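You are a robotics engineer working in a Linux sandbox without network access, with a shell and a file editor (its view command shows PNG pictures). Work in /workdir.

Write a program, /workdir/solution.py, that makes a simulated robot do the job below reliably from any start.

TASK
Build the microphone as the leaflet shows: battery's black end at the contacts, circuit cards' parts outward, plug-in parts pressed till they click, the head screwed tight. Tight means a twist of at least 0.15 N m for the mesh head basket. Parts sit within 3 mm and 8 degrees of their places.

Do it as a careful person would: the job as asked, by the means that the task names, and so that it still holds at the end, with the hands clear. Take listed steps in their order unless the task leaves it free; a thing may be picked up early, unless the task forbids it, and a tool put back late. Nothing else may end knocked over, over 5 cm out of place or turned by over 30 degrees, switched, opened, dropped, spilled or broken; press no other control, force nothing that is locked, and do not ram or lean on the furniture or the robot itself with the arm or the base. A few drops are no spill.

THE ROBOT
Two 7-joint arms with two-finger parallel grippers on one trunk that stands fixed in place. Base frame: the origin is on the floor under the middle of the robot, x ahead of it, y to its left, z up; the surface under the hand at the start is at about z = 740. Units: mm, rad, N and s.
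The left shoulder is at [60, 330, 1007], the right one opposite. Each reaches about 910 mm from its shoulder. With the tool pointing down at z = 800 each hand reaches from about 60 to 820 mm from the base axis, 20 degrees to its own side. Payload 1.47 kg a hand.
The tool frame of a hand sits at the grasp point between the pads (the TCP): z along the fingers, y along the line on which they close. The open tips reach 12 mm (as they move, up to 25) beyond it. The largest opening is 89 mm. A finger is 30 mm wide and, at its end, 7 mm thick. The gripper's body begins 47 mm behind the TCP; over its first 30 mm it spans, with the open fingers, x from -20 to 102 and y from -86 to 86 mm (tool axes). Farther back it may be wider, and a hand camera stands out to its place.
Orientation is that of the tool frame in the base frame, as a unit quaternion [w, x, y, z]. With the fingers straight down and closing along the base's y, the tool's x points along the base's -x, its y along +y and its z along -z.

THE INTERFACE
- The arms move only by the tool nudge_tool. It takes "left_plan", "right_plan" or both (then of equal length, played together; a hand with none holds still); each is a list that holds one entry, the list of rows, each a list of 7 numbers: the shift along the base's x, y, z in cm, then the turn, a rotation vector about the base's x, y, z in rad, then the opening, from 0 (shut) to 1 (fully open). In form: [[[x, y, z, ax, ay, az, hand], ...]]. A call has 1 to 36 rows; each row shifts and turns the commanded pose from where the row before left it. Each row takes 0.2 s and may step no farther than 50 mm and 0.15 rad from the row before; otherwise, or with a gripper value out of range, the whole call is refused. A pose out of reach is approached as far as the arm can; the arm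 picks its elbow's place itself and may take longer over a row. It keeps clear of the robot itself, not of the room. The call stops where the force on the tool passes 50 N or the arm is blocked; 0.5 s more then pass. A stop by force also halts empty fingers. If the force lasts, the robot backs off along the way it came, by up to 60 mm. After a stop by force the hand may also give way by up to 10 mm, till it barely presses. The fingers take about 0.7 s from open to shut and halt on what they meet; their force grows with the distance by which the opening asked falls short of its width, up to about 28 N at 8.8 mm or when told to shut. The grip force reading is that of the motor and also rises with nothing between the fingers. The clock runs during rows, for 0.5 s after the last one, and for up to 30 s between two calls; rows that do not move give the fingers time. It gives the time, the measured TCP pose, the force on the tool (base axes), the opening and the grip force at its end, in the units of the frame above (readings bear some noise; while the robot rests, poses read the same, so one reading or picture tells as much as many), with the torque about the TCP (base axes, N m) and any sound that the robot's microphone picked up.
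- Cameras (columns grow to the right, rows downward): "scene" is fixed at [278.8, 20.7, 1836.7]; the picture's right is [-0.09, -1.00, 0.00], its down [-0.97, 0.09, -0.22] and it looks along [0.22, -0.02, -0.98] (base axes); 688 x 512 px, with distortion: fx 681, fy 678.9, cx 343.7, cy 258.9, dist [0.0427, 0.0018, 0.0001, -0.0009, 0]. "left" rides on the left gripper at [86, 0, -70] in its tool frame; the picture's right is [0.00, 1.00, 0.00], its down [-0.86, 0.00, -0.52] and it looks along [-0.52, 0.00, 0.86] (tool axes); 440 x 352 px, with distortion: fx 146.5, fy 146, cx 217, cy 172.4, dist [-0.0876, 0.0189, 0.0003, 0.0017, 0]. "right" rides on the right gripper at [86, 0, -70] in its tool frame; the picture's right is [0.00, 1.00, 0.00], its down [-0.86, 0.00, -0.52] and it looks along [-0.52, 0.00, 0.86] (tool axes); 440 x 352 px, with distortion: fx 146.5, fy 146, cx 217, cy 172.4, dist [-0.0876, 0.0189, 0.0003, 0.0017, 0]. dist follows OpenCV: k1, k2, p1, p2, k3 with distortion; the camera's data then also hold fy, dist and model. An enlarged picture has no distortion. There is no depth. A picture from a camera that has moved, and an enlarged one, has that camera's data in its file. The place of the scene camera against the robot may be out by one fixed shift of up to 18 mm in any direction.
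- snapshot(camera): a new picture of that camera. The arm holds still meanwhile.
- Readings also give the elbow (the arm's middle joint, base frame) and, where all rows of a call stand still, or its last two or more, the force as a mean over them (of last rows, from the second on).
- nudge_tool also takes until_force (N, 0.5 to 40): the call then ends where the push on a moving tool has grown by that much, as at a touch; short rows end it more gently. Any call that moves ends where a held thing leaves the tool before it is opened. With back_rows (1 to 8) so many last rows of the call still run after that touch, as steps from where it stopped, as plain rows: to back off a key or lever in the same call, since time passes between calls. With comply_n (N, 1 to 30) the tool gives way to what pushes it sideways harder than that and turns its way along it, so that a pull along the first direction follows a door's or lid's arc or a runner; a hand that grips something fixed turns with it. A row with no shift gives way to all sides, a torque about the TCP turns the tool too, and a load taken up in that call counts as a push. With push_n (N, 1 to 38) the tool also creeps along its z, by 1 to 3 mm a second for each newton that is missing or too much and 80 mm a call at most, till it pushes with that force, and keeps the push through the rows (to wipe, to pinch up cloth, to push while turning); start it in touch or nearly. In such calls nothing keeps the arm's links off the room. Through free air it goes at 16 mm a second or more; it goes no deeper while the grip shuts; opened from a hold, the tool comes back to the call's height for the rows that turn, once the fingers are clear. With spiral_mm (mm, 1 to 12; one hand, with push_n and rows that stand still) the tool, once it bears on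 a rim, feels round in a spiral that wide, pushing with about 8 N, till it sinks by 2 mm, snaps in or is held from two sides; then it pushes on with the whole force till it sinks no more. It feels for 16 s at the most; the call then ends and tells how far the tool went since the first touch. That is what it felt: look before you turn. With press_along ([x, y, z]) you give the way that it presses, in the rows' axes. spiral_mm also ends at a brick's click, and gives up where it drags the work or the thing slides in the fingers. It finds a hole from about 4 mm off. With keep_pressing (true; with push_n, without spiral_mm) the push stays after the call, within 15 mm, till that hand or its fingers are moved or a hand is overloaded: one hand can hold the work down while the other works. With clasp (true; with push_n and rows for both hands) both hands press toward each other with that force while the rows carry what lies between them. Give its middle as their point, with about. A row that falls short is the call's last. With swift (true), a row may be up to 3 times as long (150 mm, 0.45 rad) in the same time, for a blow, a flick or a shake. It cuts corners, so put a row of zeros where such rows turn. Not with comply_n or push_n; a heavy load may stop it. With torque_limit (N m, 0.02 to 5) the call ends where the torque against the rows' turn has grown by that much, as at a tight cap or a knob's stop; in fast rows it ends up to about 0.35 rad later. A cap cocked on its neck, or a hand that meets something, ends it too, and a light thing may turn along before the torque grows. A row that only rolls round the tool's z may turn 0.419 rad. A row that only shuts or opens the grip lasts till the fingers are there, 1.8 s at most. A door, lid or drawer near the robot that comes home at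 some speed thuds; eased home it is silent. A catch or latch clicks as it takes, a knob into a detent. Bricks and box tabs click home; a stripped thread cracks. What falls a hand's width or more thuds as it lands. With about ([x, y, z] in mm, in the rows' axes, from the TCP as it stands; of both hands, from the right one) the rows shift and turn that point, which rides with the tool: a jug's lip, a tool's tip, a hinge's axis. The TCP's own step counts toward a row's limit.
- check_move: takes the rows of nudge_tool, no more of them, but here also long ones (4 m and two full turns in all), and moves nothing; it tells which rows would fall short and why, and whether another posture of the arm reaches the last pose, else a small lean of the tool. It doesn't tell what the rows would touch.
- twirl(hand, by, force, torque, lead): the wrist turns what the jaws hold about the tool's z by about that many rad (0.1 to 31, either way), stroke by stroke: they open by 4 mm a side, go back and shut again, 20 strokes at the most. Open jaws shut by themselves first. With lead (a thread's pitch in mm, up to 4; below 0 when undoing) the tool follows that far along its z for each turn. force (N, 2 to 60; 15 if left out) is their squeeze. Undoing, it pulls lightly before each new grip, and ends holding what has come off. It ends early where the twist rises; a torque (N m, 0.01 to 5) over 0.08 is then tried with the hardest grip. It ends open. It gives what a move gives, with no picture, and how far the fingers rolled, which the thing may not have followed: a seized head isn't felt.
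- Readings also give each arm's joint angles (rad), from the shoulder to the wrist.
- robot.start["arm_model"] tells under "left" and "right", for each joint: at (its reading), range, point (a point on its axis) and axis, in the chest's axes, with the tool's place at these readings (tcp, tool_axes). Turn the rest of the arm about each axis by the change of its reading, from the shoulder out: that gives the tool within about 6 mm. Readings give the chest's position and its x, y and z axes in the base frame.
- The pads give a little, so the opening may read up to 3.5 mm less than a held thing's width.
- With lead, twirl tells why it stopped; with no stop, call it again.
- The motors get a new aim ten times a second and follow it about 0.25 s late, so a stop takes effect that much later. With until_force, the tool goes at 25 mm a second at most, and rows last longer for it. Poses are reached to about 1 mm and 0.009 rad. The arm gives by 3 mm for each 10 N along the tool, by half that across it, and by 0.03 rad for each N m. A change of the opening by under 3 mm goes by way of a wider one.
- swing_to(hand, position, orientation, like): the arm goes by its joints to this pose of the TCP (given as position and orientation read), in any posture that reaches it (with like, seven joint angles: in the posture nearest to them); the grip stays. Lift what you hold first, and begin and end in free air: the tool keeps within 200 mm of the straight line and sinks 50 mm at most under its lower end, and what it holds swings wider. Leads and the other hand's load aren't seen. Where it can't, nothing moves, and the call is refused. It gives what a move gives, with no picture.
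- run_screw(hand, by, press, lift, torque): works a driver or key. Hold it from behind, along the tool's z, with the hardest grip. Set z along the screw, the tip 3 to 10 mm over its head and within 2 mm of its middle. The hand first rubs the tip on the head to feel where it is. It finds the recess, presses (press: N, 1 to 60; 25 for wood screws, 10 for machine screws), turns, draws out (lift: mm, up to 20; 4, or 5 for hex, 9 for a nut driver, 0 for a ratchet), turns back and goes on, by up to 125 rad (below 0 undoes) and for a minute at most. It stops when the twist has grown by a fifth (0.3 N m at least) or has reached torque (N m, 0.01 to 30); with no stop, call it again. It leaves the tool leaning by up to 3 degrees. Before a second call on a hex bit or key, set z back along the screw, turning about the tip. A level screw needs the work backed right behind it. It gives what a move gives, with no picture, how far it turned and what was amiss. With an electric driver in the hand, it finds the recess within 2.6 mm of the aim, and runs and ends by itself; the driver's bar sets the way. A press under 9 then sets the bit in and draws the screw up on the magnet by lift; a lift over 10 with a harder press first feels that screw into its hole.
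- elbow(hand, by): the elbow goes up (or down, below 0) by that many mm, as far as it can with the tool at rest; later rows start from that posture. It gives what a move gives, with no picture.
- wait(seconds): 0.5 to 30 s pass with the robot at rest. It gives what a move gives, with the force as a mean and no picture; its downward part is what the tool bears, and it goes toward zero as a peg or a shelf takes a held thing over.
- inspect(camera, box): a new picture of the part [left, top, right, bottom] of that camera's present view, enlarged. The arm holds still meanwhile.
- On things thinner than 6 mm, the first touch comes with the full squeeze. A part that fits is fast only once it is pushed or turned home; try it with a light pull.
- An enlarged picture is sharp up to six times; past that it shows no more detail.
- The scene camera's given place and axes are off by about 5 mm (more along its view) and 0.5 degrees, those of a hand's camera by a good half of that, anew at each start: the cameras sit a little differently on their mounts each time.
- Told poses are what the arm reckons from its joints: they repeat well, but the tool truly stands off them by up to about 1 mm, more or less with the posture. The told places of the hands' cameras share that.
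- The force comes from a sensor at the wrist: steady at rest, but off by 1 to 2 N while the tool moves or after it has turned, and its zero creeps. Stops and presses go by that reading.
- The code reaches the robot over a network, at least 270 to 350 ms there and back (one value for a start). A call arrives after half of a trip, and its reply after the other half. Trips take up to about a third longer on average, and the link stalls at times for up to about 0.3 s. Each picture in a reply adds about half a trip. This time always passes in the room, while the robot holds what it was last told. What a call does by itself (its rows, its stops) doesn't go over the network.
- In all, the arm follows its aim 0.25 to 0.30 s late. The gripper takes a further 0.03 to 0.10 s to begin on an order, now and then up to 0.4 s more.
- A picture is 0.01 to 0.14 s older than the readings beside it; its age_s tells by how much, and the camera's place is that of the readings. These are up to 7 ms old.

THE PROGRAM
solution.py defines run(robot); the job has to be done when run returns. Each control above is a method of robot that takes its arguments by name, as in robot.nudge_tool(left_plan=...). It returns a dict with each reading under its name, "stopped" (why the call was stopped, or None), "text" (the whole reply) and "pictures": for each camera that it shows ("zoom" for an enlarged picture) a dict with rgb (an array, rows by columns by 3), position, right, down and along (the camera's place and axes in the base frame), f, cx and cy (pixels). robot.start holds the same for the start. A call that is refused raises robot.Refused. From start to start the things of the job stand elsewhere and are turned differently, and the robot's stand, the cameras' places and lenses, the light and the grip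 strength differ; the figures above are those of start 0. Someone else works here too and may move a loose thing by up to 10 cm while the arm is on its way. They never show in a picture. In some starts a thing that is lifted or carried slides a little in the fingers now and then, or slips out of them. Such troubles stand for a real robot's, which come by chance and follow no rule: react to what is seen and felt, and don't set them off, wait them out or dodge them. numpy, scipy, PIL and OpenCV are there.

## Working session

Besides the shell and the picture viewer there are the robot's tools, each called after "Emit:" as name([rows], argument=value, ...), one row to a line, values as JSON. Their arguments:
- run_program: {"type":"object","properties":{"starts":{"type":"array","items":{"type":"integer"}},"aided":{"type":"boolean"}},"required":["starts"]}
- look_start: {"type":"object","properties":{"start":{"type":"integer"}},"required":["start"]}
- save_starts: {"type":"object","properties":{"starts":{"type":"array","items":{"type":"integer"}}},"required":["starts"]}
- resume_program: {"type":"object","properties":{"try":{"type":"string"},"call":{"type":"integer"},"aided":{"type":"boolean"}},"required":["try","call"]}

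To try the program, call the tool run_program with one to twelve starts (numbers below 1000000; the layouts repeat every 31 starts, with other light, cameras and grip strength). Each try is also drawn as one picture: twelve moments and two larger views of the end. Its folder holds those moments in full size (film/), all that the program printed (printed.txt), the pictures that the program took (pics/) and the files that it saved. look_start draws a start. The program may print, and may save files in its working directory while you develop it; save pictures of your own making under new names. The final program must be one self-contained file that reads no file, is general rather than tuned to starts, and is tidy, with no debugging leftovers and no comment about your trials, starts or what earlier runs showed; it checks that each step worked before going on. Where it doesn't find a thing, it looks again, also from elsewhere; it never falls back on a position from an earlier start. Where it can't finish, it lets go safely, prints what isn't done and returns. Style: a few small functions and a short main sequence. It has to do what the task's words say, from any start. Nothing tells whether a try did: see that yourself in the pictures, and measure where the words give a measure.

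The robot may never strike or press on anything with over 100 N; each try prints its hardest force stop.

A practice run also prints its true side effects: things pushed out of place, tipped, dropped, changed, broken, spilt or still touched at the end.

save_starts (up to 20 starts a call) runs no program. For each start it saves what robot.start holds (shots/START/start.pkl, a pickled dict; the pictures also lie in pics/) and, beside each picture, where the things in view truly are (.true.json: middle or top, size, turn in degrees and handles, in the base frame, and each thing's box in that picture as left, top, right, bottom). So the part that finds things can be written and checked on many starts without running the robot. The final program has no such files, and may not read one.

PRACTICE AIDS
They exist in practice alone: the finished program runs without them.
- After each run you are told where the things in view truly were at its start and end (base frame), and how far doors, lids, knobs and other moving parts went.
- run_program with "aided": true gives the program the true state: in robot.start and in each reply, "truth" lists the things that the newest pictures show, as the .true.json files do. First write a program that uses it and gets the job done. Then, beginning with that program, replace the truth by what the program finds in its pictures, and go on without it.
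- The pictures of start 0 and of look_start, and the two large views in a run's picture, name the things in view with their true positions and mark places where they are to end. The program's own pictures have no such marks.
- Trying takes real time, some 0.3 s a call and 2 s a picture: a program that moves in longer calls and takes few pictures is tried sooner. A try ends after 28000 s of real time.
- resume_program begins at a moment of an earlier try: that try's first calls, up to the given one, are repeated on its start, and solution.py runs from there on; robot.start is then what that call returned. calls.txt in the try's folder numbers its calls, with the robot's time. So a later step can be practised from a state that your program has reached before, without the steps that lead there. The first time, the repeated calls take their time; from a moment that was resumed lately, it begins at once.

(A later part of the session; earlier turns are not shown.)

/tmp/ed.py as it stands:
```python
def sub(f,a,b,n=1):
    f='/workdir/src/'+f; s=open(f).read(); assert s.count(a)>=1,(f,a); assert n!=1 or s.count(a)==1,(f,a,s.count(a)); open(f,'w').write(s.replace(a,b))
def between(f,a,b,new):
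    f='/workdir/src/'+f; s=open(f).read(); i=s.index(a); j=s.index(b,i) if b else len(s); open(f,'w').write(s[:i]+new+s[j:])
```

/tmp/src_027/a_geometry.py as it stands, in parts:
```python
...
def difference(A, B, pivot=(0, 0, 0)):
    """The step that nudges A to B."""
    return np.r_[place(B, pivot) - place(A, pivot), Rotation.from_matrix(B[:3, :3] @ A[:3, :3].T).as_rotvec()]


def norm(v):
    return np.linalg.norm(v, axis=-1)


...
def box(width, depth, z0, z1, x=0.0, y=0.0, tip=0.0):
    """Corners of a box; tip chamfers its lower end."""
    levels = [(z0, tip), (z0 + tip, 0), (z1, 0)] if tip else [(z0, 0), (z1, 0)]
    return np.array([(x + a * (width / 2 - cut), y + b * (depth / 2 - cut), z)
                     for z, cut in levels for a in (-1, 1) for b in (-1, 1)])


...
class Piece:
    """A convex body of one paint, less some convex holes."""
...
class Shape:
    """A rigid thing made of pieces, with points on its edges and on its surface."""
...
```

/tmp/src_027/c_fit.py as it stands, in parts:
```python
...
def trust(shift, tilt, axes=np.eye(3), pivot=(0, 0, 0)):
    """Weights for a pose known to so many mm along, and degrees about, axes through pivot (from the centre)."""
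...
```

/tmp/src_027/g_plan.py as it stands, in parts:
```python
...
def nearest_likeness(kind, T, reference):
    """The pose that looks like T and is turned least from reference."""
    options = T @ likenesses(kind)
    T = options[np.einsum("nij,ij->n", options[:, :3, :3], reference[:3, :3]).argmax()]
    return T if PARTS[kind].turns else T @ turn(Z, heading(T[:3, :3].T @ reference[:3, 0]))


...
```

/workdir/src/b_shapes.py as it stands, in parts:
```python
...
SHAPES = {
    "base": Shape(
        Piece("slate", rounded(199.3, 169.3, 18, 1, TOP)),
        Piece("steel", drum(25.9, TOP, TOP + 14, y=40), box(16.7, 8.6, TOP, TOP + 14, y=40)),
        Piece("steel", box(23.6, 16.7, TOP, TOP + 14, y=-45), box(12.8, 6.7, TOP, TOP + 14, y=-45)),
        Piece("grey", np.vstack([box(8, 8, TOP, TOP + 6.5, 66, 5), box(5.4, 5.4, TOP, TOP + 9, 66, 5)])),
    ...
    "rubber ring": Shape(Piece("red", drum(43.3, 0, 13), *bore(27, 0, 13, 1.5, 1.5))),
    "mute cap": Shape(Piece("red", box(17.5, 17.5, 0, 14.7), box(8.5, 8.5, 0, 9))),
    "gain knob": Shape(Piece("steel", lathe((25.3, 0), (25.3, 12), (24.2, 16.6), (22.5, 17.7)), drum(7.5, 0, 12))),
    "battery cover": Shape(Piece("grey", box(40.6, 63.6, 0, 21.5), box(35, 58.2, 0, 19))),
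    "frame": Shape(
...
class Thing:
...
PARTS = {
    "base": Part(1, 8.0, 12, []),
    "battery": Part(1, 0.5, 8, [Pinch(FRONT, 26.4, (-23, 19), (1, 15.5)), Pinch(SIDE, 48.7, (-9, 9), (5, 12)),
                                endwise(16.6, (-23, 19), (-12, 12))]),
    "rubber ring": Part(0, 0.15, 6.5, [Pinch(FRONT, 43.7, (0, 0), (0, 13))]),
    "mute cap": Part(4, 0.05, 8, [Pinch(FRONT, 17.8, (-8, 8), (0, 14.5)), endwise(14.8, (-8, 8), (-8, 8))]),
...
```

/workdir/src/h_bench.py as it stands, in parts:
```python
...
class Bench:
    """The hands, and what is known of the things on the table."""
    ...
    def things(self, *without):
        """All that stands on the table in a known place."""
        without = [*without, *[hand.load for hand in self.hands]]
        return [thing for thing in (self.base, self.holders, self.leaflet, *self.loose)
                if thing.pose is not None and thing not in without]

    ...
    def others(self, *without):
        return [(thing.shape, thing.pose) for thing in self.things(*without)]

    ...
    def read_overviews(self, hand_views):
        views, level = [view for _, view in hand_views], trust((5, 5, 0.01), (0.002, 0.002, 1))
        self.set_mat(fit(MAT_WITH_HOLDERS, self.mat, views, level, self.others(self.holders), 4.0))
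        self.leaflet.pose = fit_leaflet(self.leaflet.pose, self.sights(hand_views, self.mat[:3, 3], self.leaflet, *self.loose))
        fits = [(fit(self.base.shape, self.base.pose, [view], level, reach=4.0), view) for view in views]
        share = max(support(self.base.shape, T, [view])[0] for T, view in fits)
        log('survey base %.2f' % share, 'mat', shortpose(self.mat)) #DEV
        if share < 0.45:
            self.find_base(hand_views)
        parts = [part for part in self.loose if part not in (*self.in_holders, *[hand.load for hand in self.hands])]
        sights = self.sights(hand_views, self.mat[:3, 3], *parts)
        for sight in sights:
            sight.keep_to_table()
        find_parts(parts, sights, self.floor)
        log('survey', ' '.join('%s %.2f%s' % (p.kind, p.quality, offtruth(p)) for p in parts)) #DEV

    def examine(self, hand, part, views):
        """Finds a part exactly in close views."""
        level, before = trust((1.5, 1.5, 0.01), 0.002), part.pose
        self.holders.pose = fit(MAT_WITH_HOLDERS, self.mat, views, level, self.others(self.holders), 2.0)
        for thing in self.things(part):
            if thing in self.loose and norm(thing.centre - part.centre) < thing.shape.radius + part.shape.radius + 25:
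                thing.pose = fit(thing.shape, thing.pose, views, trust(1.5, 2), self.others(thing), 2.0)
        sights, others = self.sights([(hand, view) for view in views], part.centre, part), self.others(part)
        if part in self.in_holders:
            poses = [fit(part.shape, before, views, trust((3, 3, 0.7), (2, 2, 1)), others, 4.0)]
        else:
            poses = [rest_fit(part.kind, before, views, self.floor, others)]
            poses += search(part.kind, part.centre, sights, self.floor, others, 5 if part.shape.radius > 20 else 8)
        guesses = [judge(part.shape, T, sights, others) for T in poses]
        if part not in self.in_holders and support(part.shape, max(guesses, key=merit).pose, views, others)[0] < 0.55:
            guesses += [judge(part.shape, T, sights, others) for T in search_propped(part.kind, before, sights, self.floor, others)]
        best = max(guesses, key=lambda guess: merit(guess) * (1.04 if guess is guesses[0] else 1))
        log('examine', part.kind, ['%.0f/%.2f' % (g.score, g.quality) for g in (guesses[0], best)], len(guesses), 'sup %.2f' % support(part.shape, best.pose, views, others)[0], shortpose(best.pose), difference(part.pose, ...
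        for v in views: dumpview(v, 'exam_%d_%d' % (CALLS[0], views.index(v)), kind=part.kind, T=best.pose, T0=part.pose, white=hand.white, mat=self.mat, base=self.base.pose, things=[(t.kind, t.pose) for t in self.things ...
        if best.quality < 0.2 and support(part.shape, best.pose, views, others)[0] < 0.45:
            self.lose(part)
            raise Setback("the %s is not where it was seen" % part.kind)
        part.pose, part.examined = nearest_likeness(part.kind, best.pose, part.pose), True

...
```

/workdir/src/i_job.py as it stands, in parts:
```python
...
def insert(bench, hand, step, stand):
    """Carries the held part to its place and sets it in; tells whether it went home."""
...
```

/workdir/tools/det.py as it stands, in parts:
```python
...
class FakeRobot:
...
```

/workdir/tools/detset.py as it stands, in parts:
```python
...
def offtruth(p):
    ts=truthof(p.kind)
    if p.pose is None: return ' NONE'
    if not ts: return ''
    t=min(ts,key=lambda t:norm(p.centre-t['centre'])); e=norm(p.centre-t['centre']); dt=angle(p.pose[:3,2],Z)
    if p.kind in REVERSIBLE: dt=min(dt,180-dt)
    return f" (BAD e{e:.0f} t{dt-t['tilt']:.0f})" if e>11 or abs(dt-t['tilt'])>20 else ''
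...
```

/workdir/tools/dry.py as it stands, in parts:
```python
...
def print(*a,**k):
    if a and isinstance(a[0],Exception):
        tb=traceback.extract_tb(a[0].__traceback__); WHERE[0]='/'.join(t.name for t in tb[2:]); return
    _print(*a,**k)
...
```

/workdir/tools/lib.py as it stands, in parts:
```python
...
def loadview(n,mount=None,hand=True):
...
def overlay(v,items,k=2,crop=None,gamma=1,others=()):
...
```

```bash
cd /workdir; export OMP_NUM_THREADS=1 OPENBLAS_NUM_THREADS=1; cat tools/lib.py | head -40; cat > tools/reexam.py <<'EOF'
__name__='x'
import sys; args=sys.argv[1:]; sys.argv=['x']
exec(open('/workdir/tools/det.py').read())
# reexam.py RUN/exam_N... : examine again from the dumped views
b=Bench(FakeRobot(0)); L=log; ims=[]
for a in args:
    vs=[loadview(f'runs/{a}_{k}') for k in (0,1) if os.path.exists(f'runs/{a}_{k}.pkl')]; d=vs[0].d; t0=time.time()
    b.base.pose=d['base']; b.holders.pose=d['mat']; b.in_holders={}; b.hands[0].white=d['white']
    b.leaflet.pose=[T for k,T in d['things'] if k=='leaflet'][0]
    part=Thing(d['kind'],d['T0']); b.loose=[Thing(k,T) for k,T in d['things'] if k in PARTS and k!='base']+[part]
    TRUTH.clear(); TRUTH.update(d['truth']); out=[]; log=lambda *x:out.append(x)
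    try: b.examine(b.hands[0],part,vs)
    except Setback as e: print(a,e,*out[0][1:5]); continue
    ch=difference(d['T'],nearest_likeness(part.kind,part.pose,d['T']),part.shape.centre)
    print(a,*out[0][1:5],'vs live %.1f mm %.0f deg'%(norm(ch[:3]),57*norm(ch[3:])),offtruth(part),'mat',difference(d['mat'],b.mat)[:2].round(1),'%.0fs'%(time.time()-t0),flush=True)
    ims.append(cv2.resize(overlay(vs[-1],[(part.shape,part.pose),(SHAPES['mat'],b.mat)],2,None,.65),(640,512),interpolation=cv2.INTER_AREA))
ims=ims[:6]
while len(ims)%3: ims.append(ims[0]*0)
cv2.imwrite('view/a.png',np.vstack([np.hstack(ims[i:i+3]) for i in range(0,len(ims),3)])[...,::-1])
EOF
python3 tools/reexam.py 027_start5/exam_298 027_start13/exam_{93,149,461} 027_start10/exam_{160,231,235,271,263} 027_start13/exam_{111,154,436,466,471}
```

```text
import sys,glob,pickle,os,time
sys.path.insert(0,'/workdir/tools')
exec(''.join(open(f).read() for f in sorted(glob.glob('/workdir/src/*.py'))))
from rect import tile
np.set_printoptions(precision=2,suppress=True,linewidth=200)
def loadview(n,mount=None,hand=True):
    d=pickle.load(open(n+'.pkl','rb'))
    if 'camera' in d:
        rgb=cv2.imread(n+'.jpg')[...,::-1].copy()
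        cam=d['camera'] if mount is None else d['tool']@mount
        v=View(rgb,cam,d['f'],d['centre'],d['tool'] if d.get('tool') is not None else np.eye(4),d.get('opening',88))
        if not hand: v.blockers=[]
    else:
        rgb=cv2.imread(n+'.png')[...,::-1].copy()
        v=View(rgb,camera_pose(d),d['f'],(d['cx'],d['cy']),np.eye(4),88); v.blockers=[]
    v.d=d; v.name=n
    return v
def overlay(v,items,k=2,crop=None,gamma=1,others=()):
    im=cv2.resize((255*(v.rgb/255.)**gamma).astype('u1'),None,fx=k,fy=k,interpolation=cv2.INTER_CUBIC)
    for n,(s,T) in enumerate(items):
        p,uv,nn,l=v.outline(s,T,[o for o in items if o[1] is not T]+list(others))
        for u in (uv+.5)*k-.5: cv2.circle(im,(int(u[0]*16),int(u[1]*16)),10,[(255,0,255),(0,255,255),(255,255,0),(0,255,0)][n%4],-1,cv2.LINE_AA,4)
    if crop is not None:
        c=(v.project(crop[0])*k).astype(int); h=int(crop[1]*v.scale(crop[0])*k)
        im=im[max(0,c[1]-h):c[1]+h,max(0,c[0]-h):c[0]+h]
    return im
def sp(T):
    z=T[:3,2]; return f"({T[0,3]:.2f},{T[1,3]:.2f},{T[2,3]:.2f}) yaw {heading(T[:3,0]):.2f} z({z[0]:.3f},{z[1]:.3f},{z[2]:.2f})"
def fitdims(make,P,free,groups,reach=(2,1,.6,.6),spread=None,sigma=1.0,mounts=True,poseprior=None,verbose=True,viewshift=0):
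    """groups: list of dict(T=pose, views=[...], others=[]); each view has .key naming its camera"""
    P=dict(P); keys=sorted({v.key for g in groups for v in g['views'] if v.key}) if mounts else []
    allv=[v for g in groups for v in g['views']]
    nP=len(free); n=nP+6*len(groups)+6*len(keys)+(3*len(allv) if viewshift else 0); P0=dict(P); M={k:np.eye(4) for k in keys}
    for g in groups: g.setdefault('T0',g['T'])
    for v in allv: v.sh=np.zeros(3)
    for w in reach:
        s=make(P); trees=[]
        for f in free:
            e=make({**P,f:P[f]+.02}).edges; trees.append((cKDTree(np.c_[e[:,:3],np.abs(e[:,3:6])*5]),e))
        ms=[]; W=np.zeros((n,n)); pull=np.zeros(n)
027_start5/exam_298 frame ['495/0.03', '4681/0.31'] 14 sup 0.52 vs live 12.2 mm 25 deg  mat [-0.1 -0. ] 5s
027_start13/exam_93 battery ['2662/0.58', '2662/0.58'] 6 sup 0.74 vs live 0.8 mm 1 deg  mat [0. 0.] 2s
027_start13/exam_149 battery ['1676/0.32', '1676/0.32'] 6 sup 0.75 vs live 0.6 mm 1 deg  mat [0. 0.] 2s
027_start13/exam_461 battery cover ['3539/0.46', '3539/0.46'] 6 sup 0.56 vs live 2.4 mm 179 deg  mat [0. 0.] 1s
027_start10/exam_160 mute cap ['980/0.61', '980/0.61'] 9 sup 0.77 vs live 0.0 mm 0 deg  mat [0. 0.] 1s
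027_start10/exam_231 mute cap ['1329/0.78', '1329/0.78'] 9 sup 0.79 vs live 0.1 mm 179 deg  mat [1. 0.] 1s
027_start10/exam_235 mute cap ['1419/0.84', '1543/0.81'] 9 sup 0.79 vs live 0.0 mm 0 deg  mat [-0.4 -0. ] 1s
027_start10/exam_271 mute cap ['1361/0.80', '1361/0.80'] 9 sup 0.80 vs live 0.1 mm 178 deg  mat [1. 0.] 1s
027_start10/exam_263 mute cap ['1271/0.75', '1271/0.75'] 9 sup 0.74 vs live 0.1 mm 179 deg  mat [-0.3 -0. ] 1s
027_start13/exam_111 battery ['2667/0.57', '2667/0.57'] 6 sup 0.74 vs live 0.4 mm 1 deg  mat [-0.1  0. ] 2s
027_start13/exam_154 battery ['1485/0.30', '1485/0.30'] 6 sup 0.70 vs live 0.2 mm 2 deg  mat [ 1.2 -0. ] 2s
027_start13/exam_436 battery cover ['2249/0.30', '3000/0.38'] 3 sup 0.69 vs live 0.0 mm 0 deg  mat [-0.  0.] 1s
027_start13/exam_466 battery cover ['4658/0.71', '5427/0.67'] 6 sup 0.69 vs live 0.0 mm 0 deg  mat [ 0.6 -0. ] 1s
027_start13/exam_471 battery cover ['3358/0.44', '3559/0.46'] 14 sup 0.59 vs live 1.0 mm 1 deg  mat [0. 0.] 2s
```

View /workdir/view/a.png

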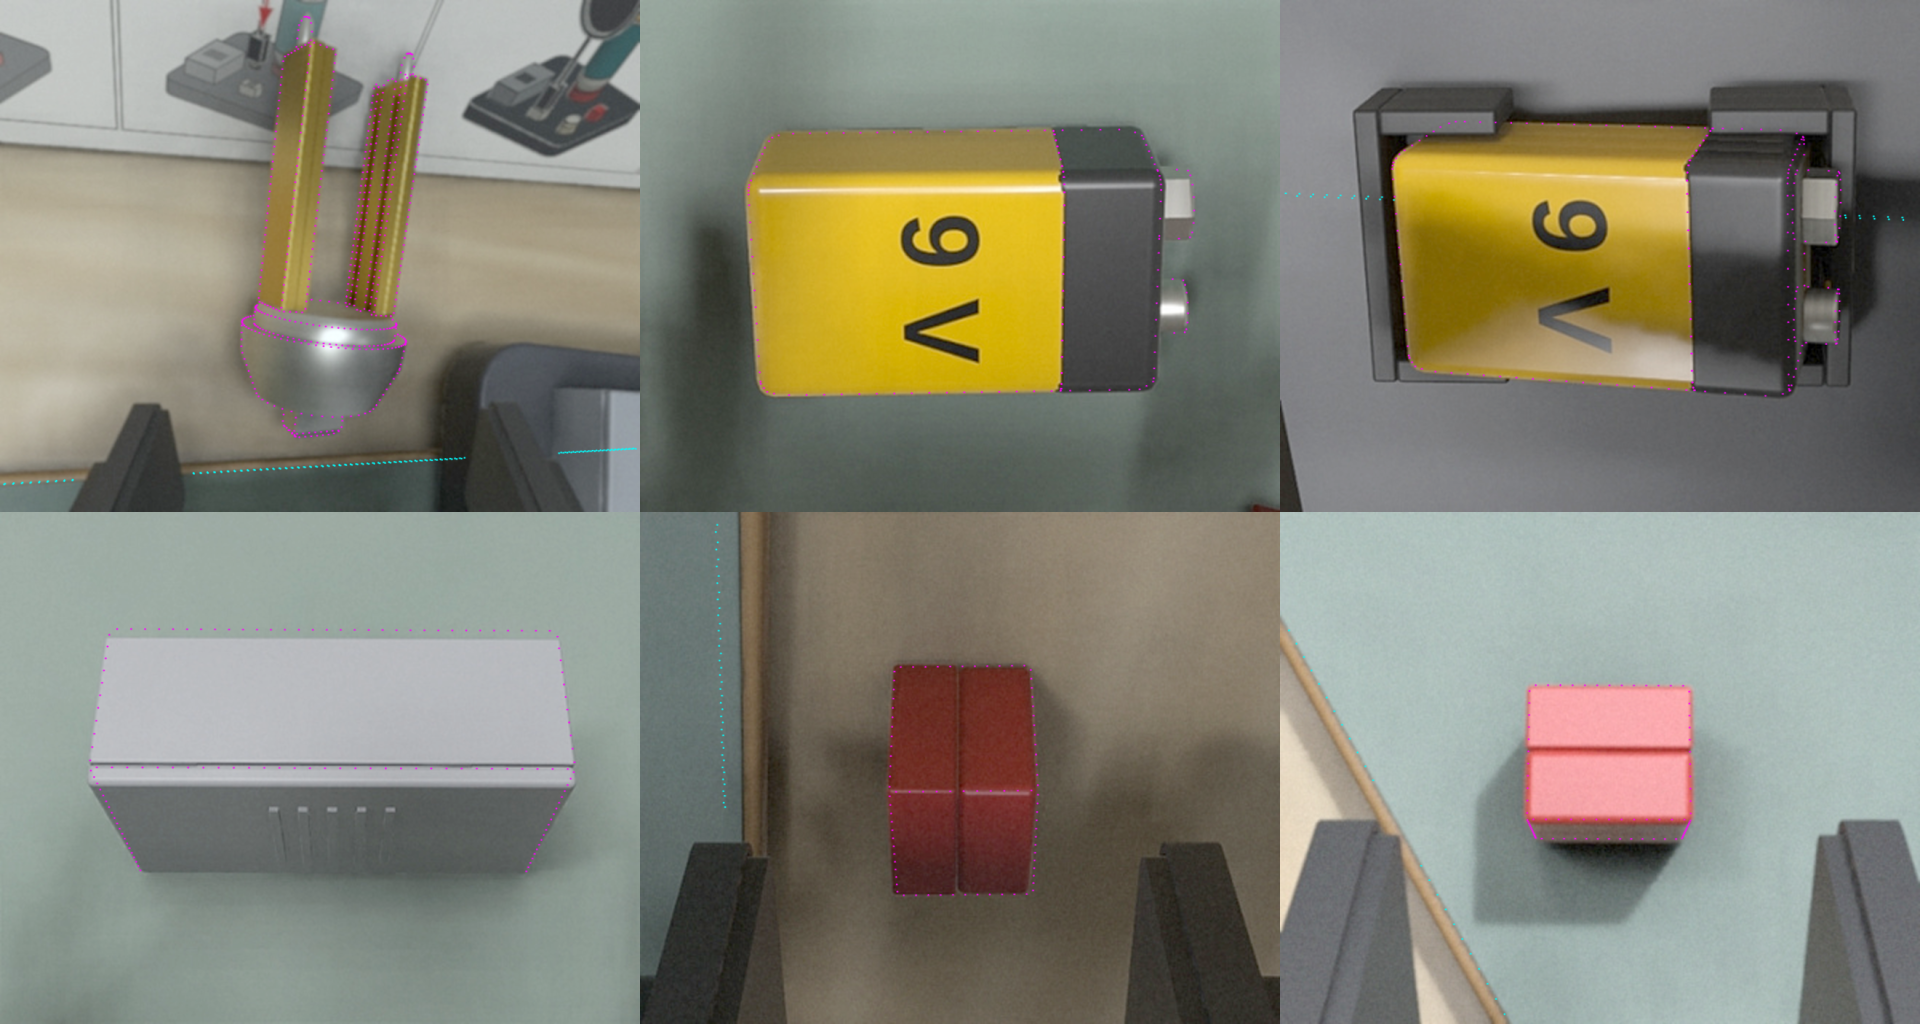

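```bash
cd /workdir; export OMP_NUM_THREADS=1 OPENBLAS_NUM_THREADS=1; cat > /tmp/e3.py <<'EOF'
import sys; sys.path.insert(0,'/tmp')
from ed import *
sub('b_shapes.py','''Shape(Piece("grey", box(40.6, 63.6, 0, 21.5), box(35, 58.2, 0, 19))),''','''Shape(Piece("grey", box(40.6, 63.6, 0, 19), box(35, 58.2, 0, 19)), Piece("grey", box(40.6, 63.6, 19, 21.5))),''')
sub('b_shapes.py','''Shape(Piece("red", box(17.5, 17.5, 0, 14.7), box(8.5, 8.5, 0, 9))),''','''Shape(Piece("red", box(17.5, 17.5, 0, 7.2), box(8.5, 8.5, 0, 7.2)), Piece("red", box(17.5, 17.5, 7.2, 14.7))),''')
sub('h_bench.py',"trust((1.5, 1.5, 0.01), 0.002), part.pose","trust((3, 3, 0.01), 0.002), part.pose")
sub('h_bench.py',"self.others(self.holders), 2.0)\n        for thing in self.things(part):","self.others(self.holders), 4.0)\n        for thing in self.things(part):")
EOF
python3 /tmp/e3.py; python3 tools/reexam.py 027_start13/exam_{461,466,471,343} 027_start10/exam_{160,231,235,271,263} 027_start13/exam_{436,440,323} 027_start17/exam_{155,161,229}
```

```text
027_start13/exam_461 battery cover ['5588/0.64', '5588/0.64'] 6 sup 0.79 vs live 1.7 mm 176 deg  mat [0. 0.] 2s
027_start13/exam_466 battery cover ['4288/0.59', '6284/0.68'] 6 sup 0.68 vs live 0.1 mm 0 deg  mat [ 0.6 -0. ] 2s
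027_start13/exam_471 battery cover ['5168/0.60', '5168/0.60'] 6 sup 0.74 vs live 1.1 mm 4 deg  mat [0. 0.] 2s
027_start13/exam_343 battery cover ['6538/0.75', '6538/0.75'] 6 sup 0.56 vs live 0.2 mm 0 deg  mat [0. 0.] 1s
027_start10/exam_160 mute cap ['1169/0.61', '1169/0.61'] 9 sup 0.75 vs live 0.0 mm 0 deg  mat [0. 0.] 2s
027_start10/exam_231 mute cap ['1579/0.80', '1579/0.80'] 9 sup 0.80 vs live 0.2 mm 179 deg  mat [1. 0.] 1s
027_start10/exam_235 mute cap ['1650/0.83', '1811/0.82'] 9 sup 0.80 vs live 0.1 mm 0 deg  mat [-0.4 -0. ] 1s
027_start10/exam_271 mute cap ['1641/0.83', '1641/0.83'] 9 sup 0.82 vs live 0.2 mm 179 deg  mat [1. 0.] 1s
027_start10/exam_263 mute cap ['1524/0.77', '1524/0.77'] 9 sup 0.75 vs live 0.2 mm 179 deg  mat [1.3 0.1] 1s
027_start13/exam_436 battery cover ['1877/0.22', '3323/0.38'] 3 sup 0.68 vs live 0.1 mm 0 deg  mat [-0.  0.] 1s
027_start13/exam_440 battery cover ['5502/0.57', '5502/0.57'] 6 sup 0.66 vs live 0.1 mm 0 deg  mat [ 0.4 -0. ] 2s
027_start13/exam_323 battery cover ['5608/0.67', '5608/0.67'] 6 sup 0.77 vs live 0.1 mm 0 deg  mat [0. 0.] 1s
027_start17/exam_155 mute cap ['1658/0.77', '1658/0.77'] 9 sup 0.81 vs live 0.1 mm 179 deg  mat [ 1.2 -0. ] 1s
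027_start17/exam_161 mute cap ['1183/0.48', '1183/0.48'] 9 sup 0.68 vs live 0.1 mm 0 deg  mat [ 0. -0.] 2s
027_start17/exam_229 mute cap ['1338/0.68', '1338/0.68'] 9 sup 0.83 vs live 0.0 mm 0 deg  mat [ 0. -0.] 1s
```

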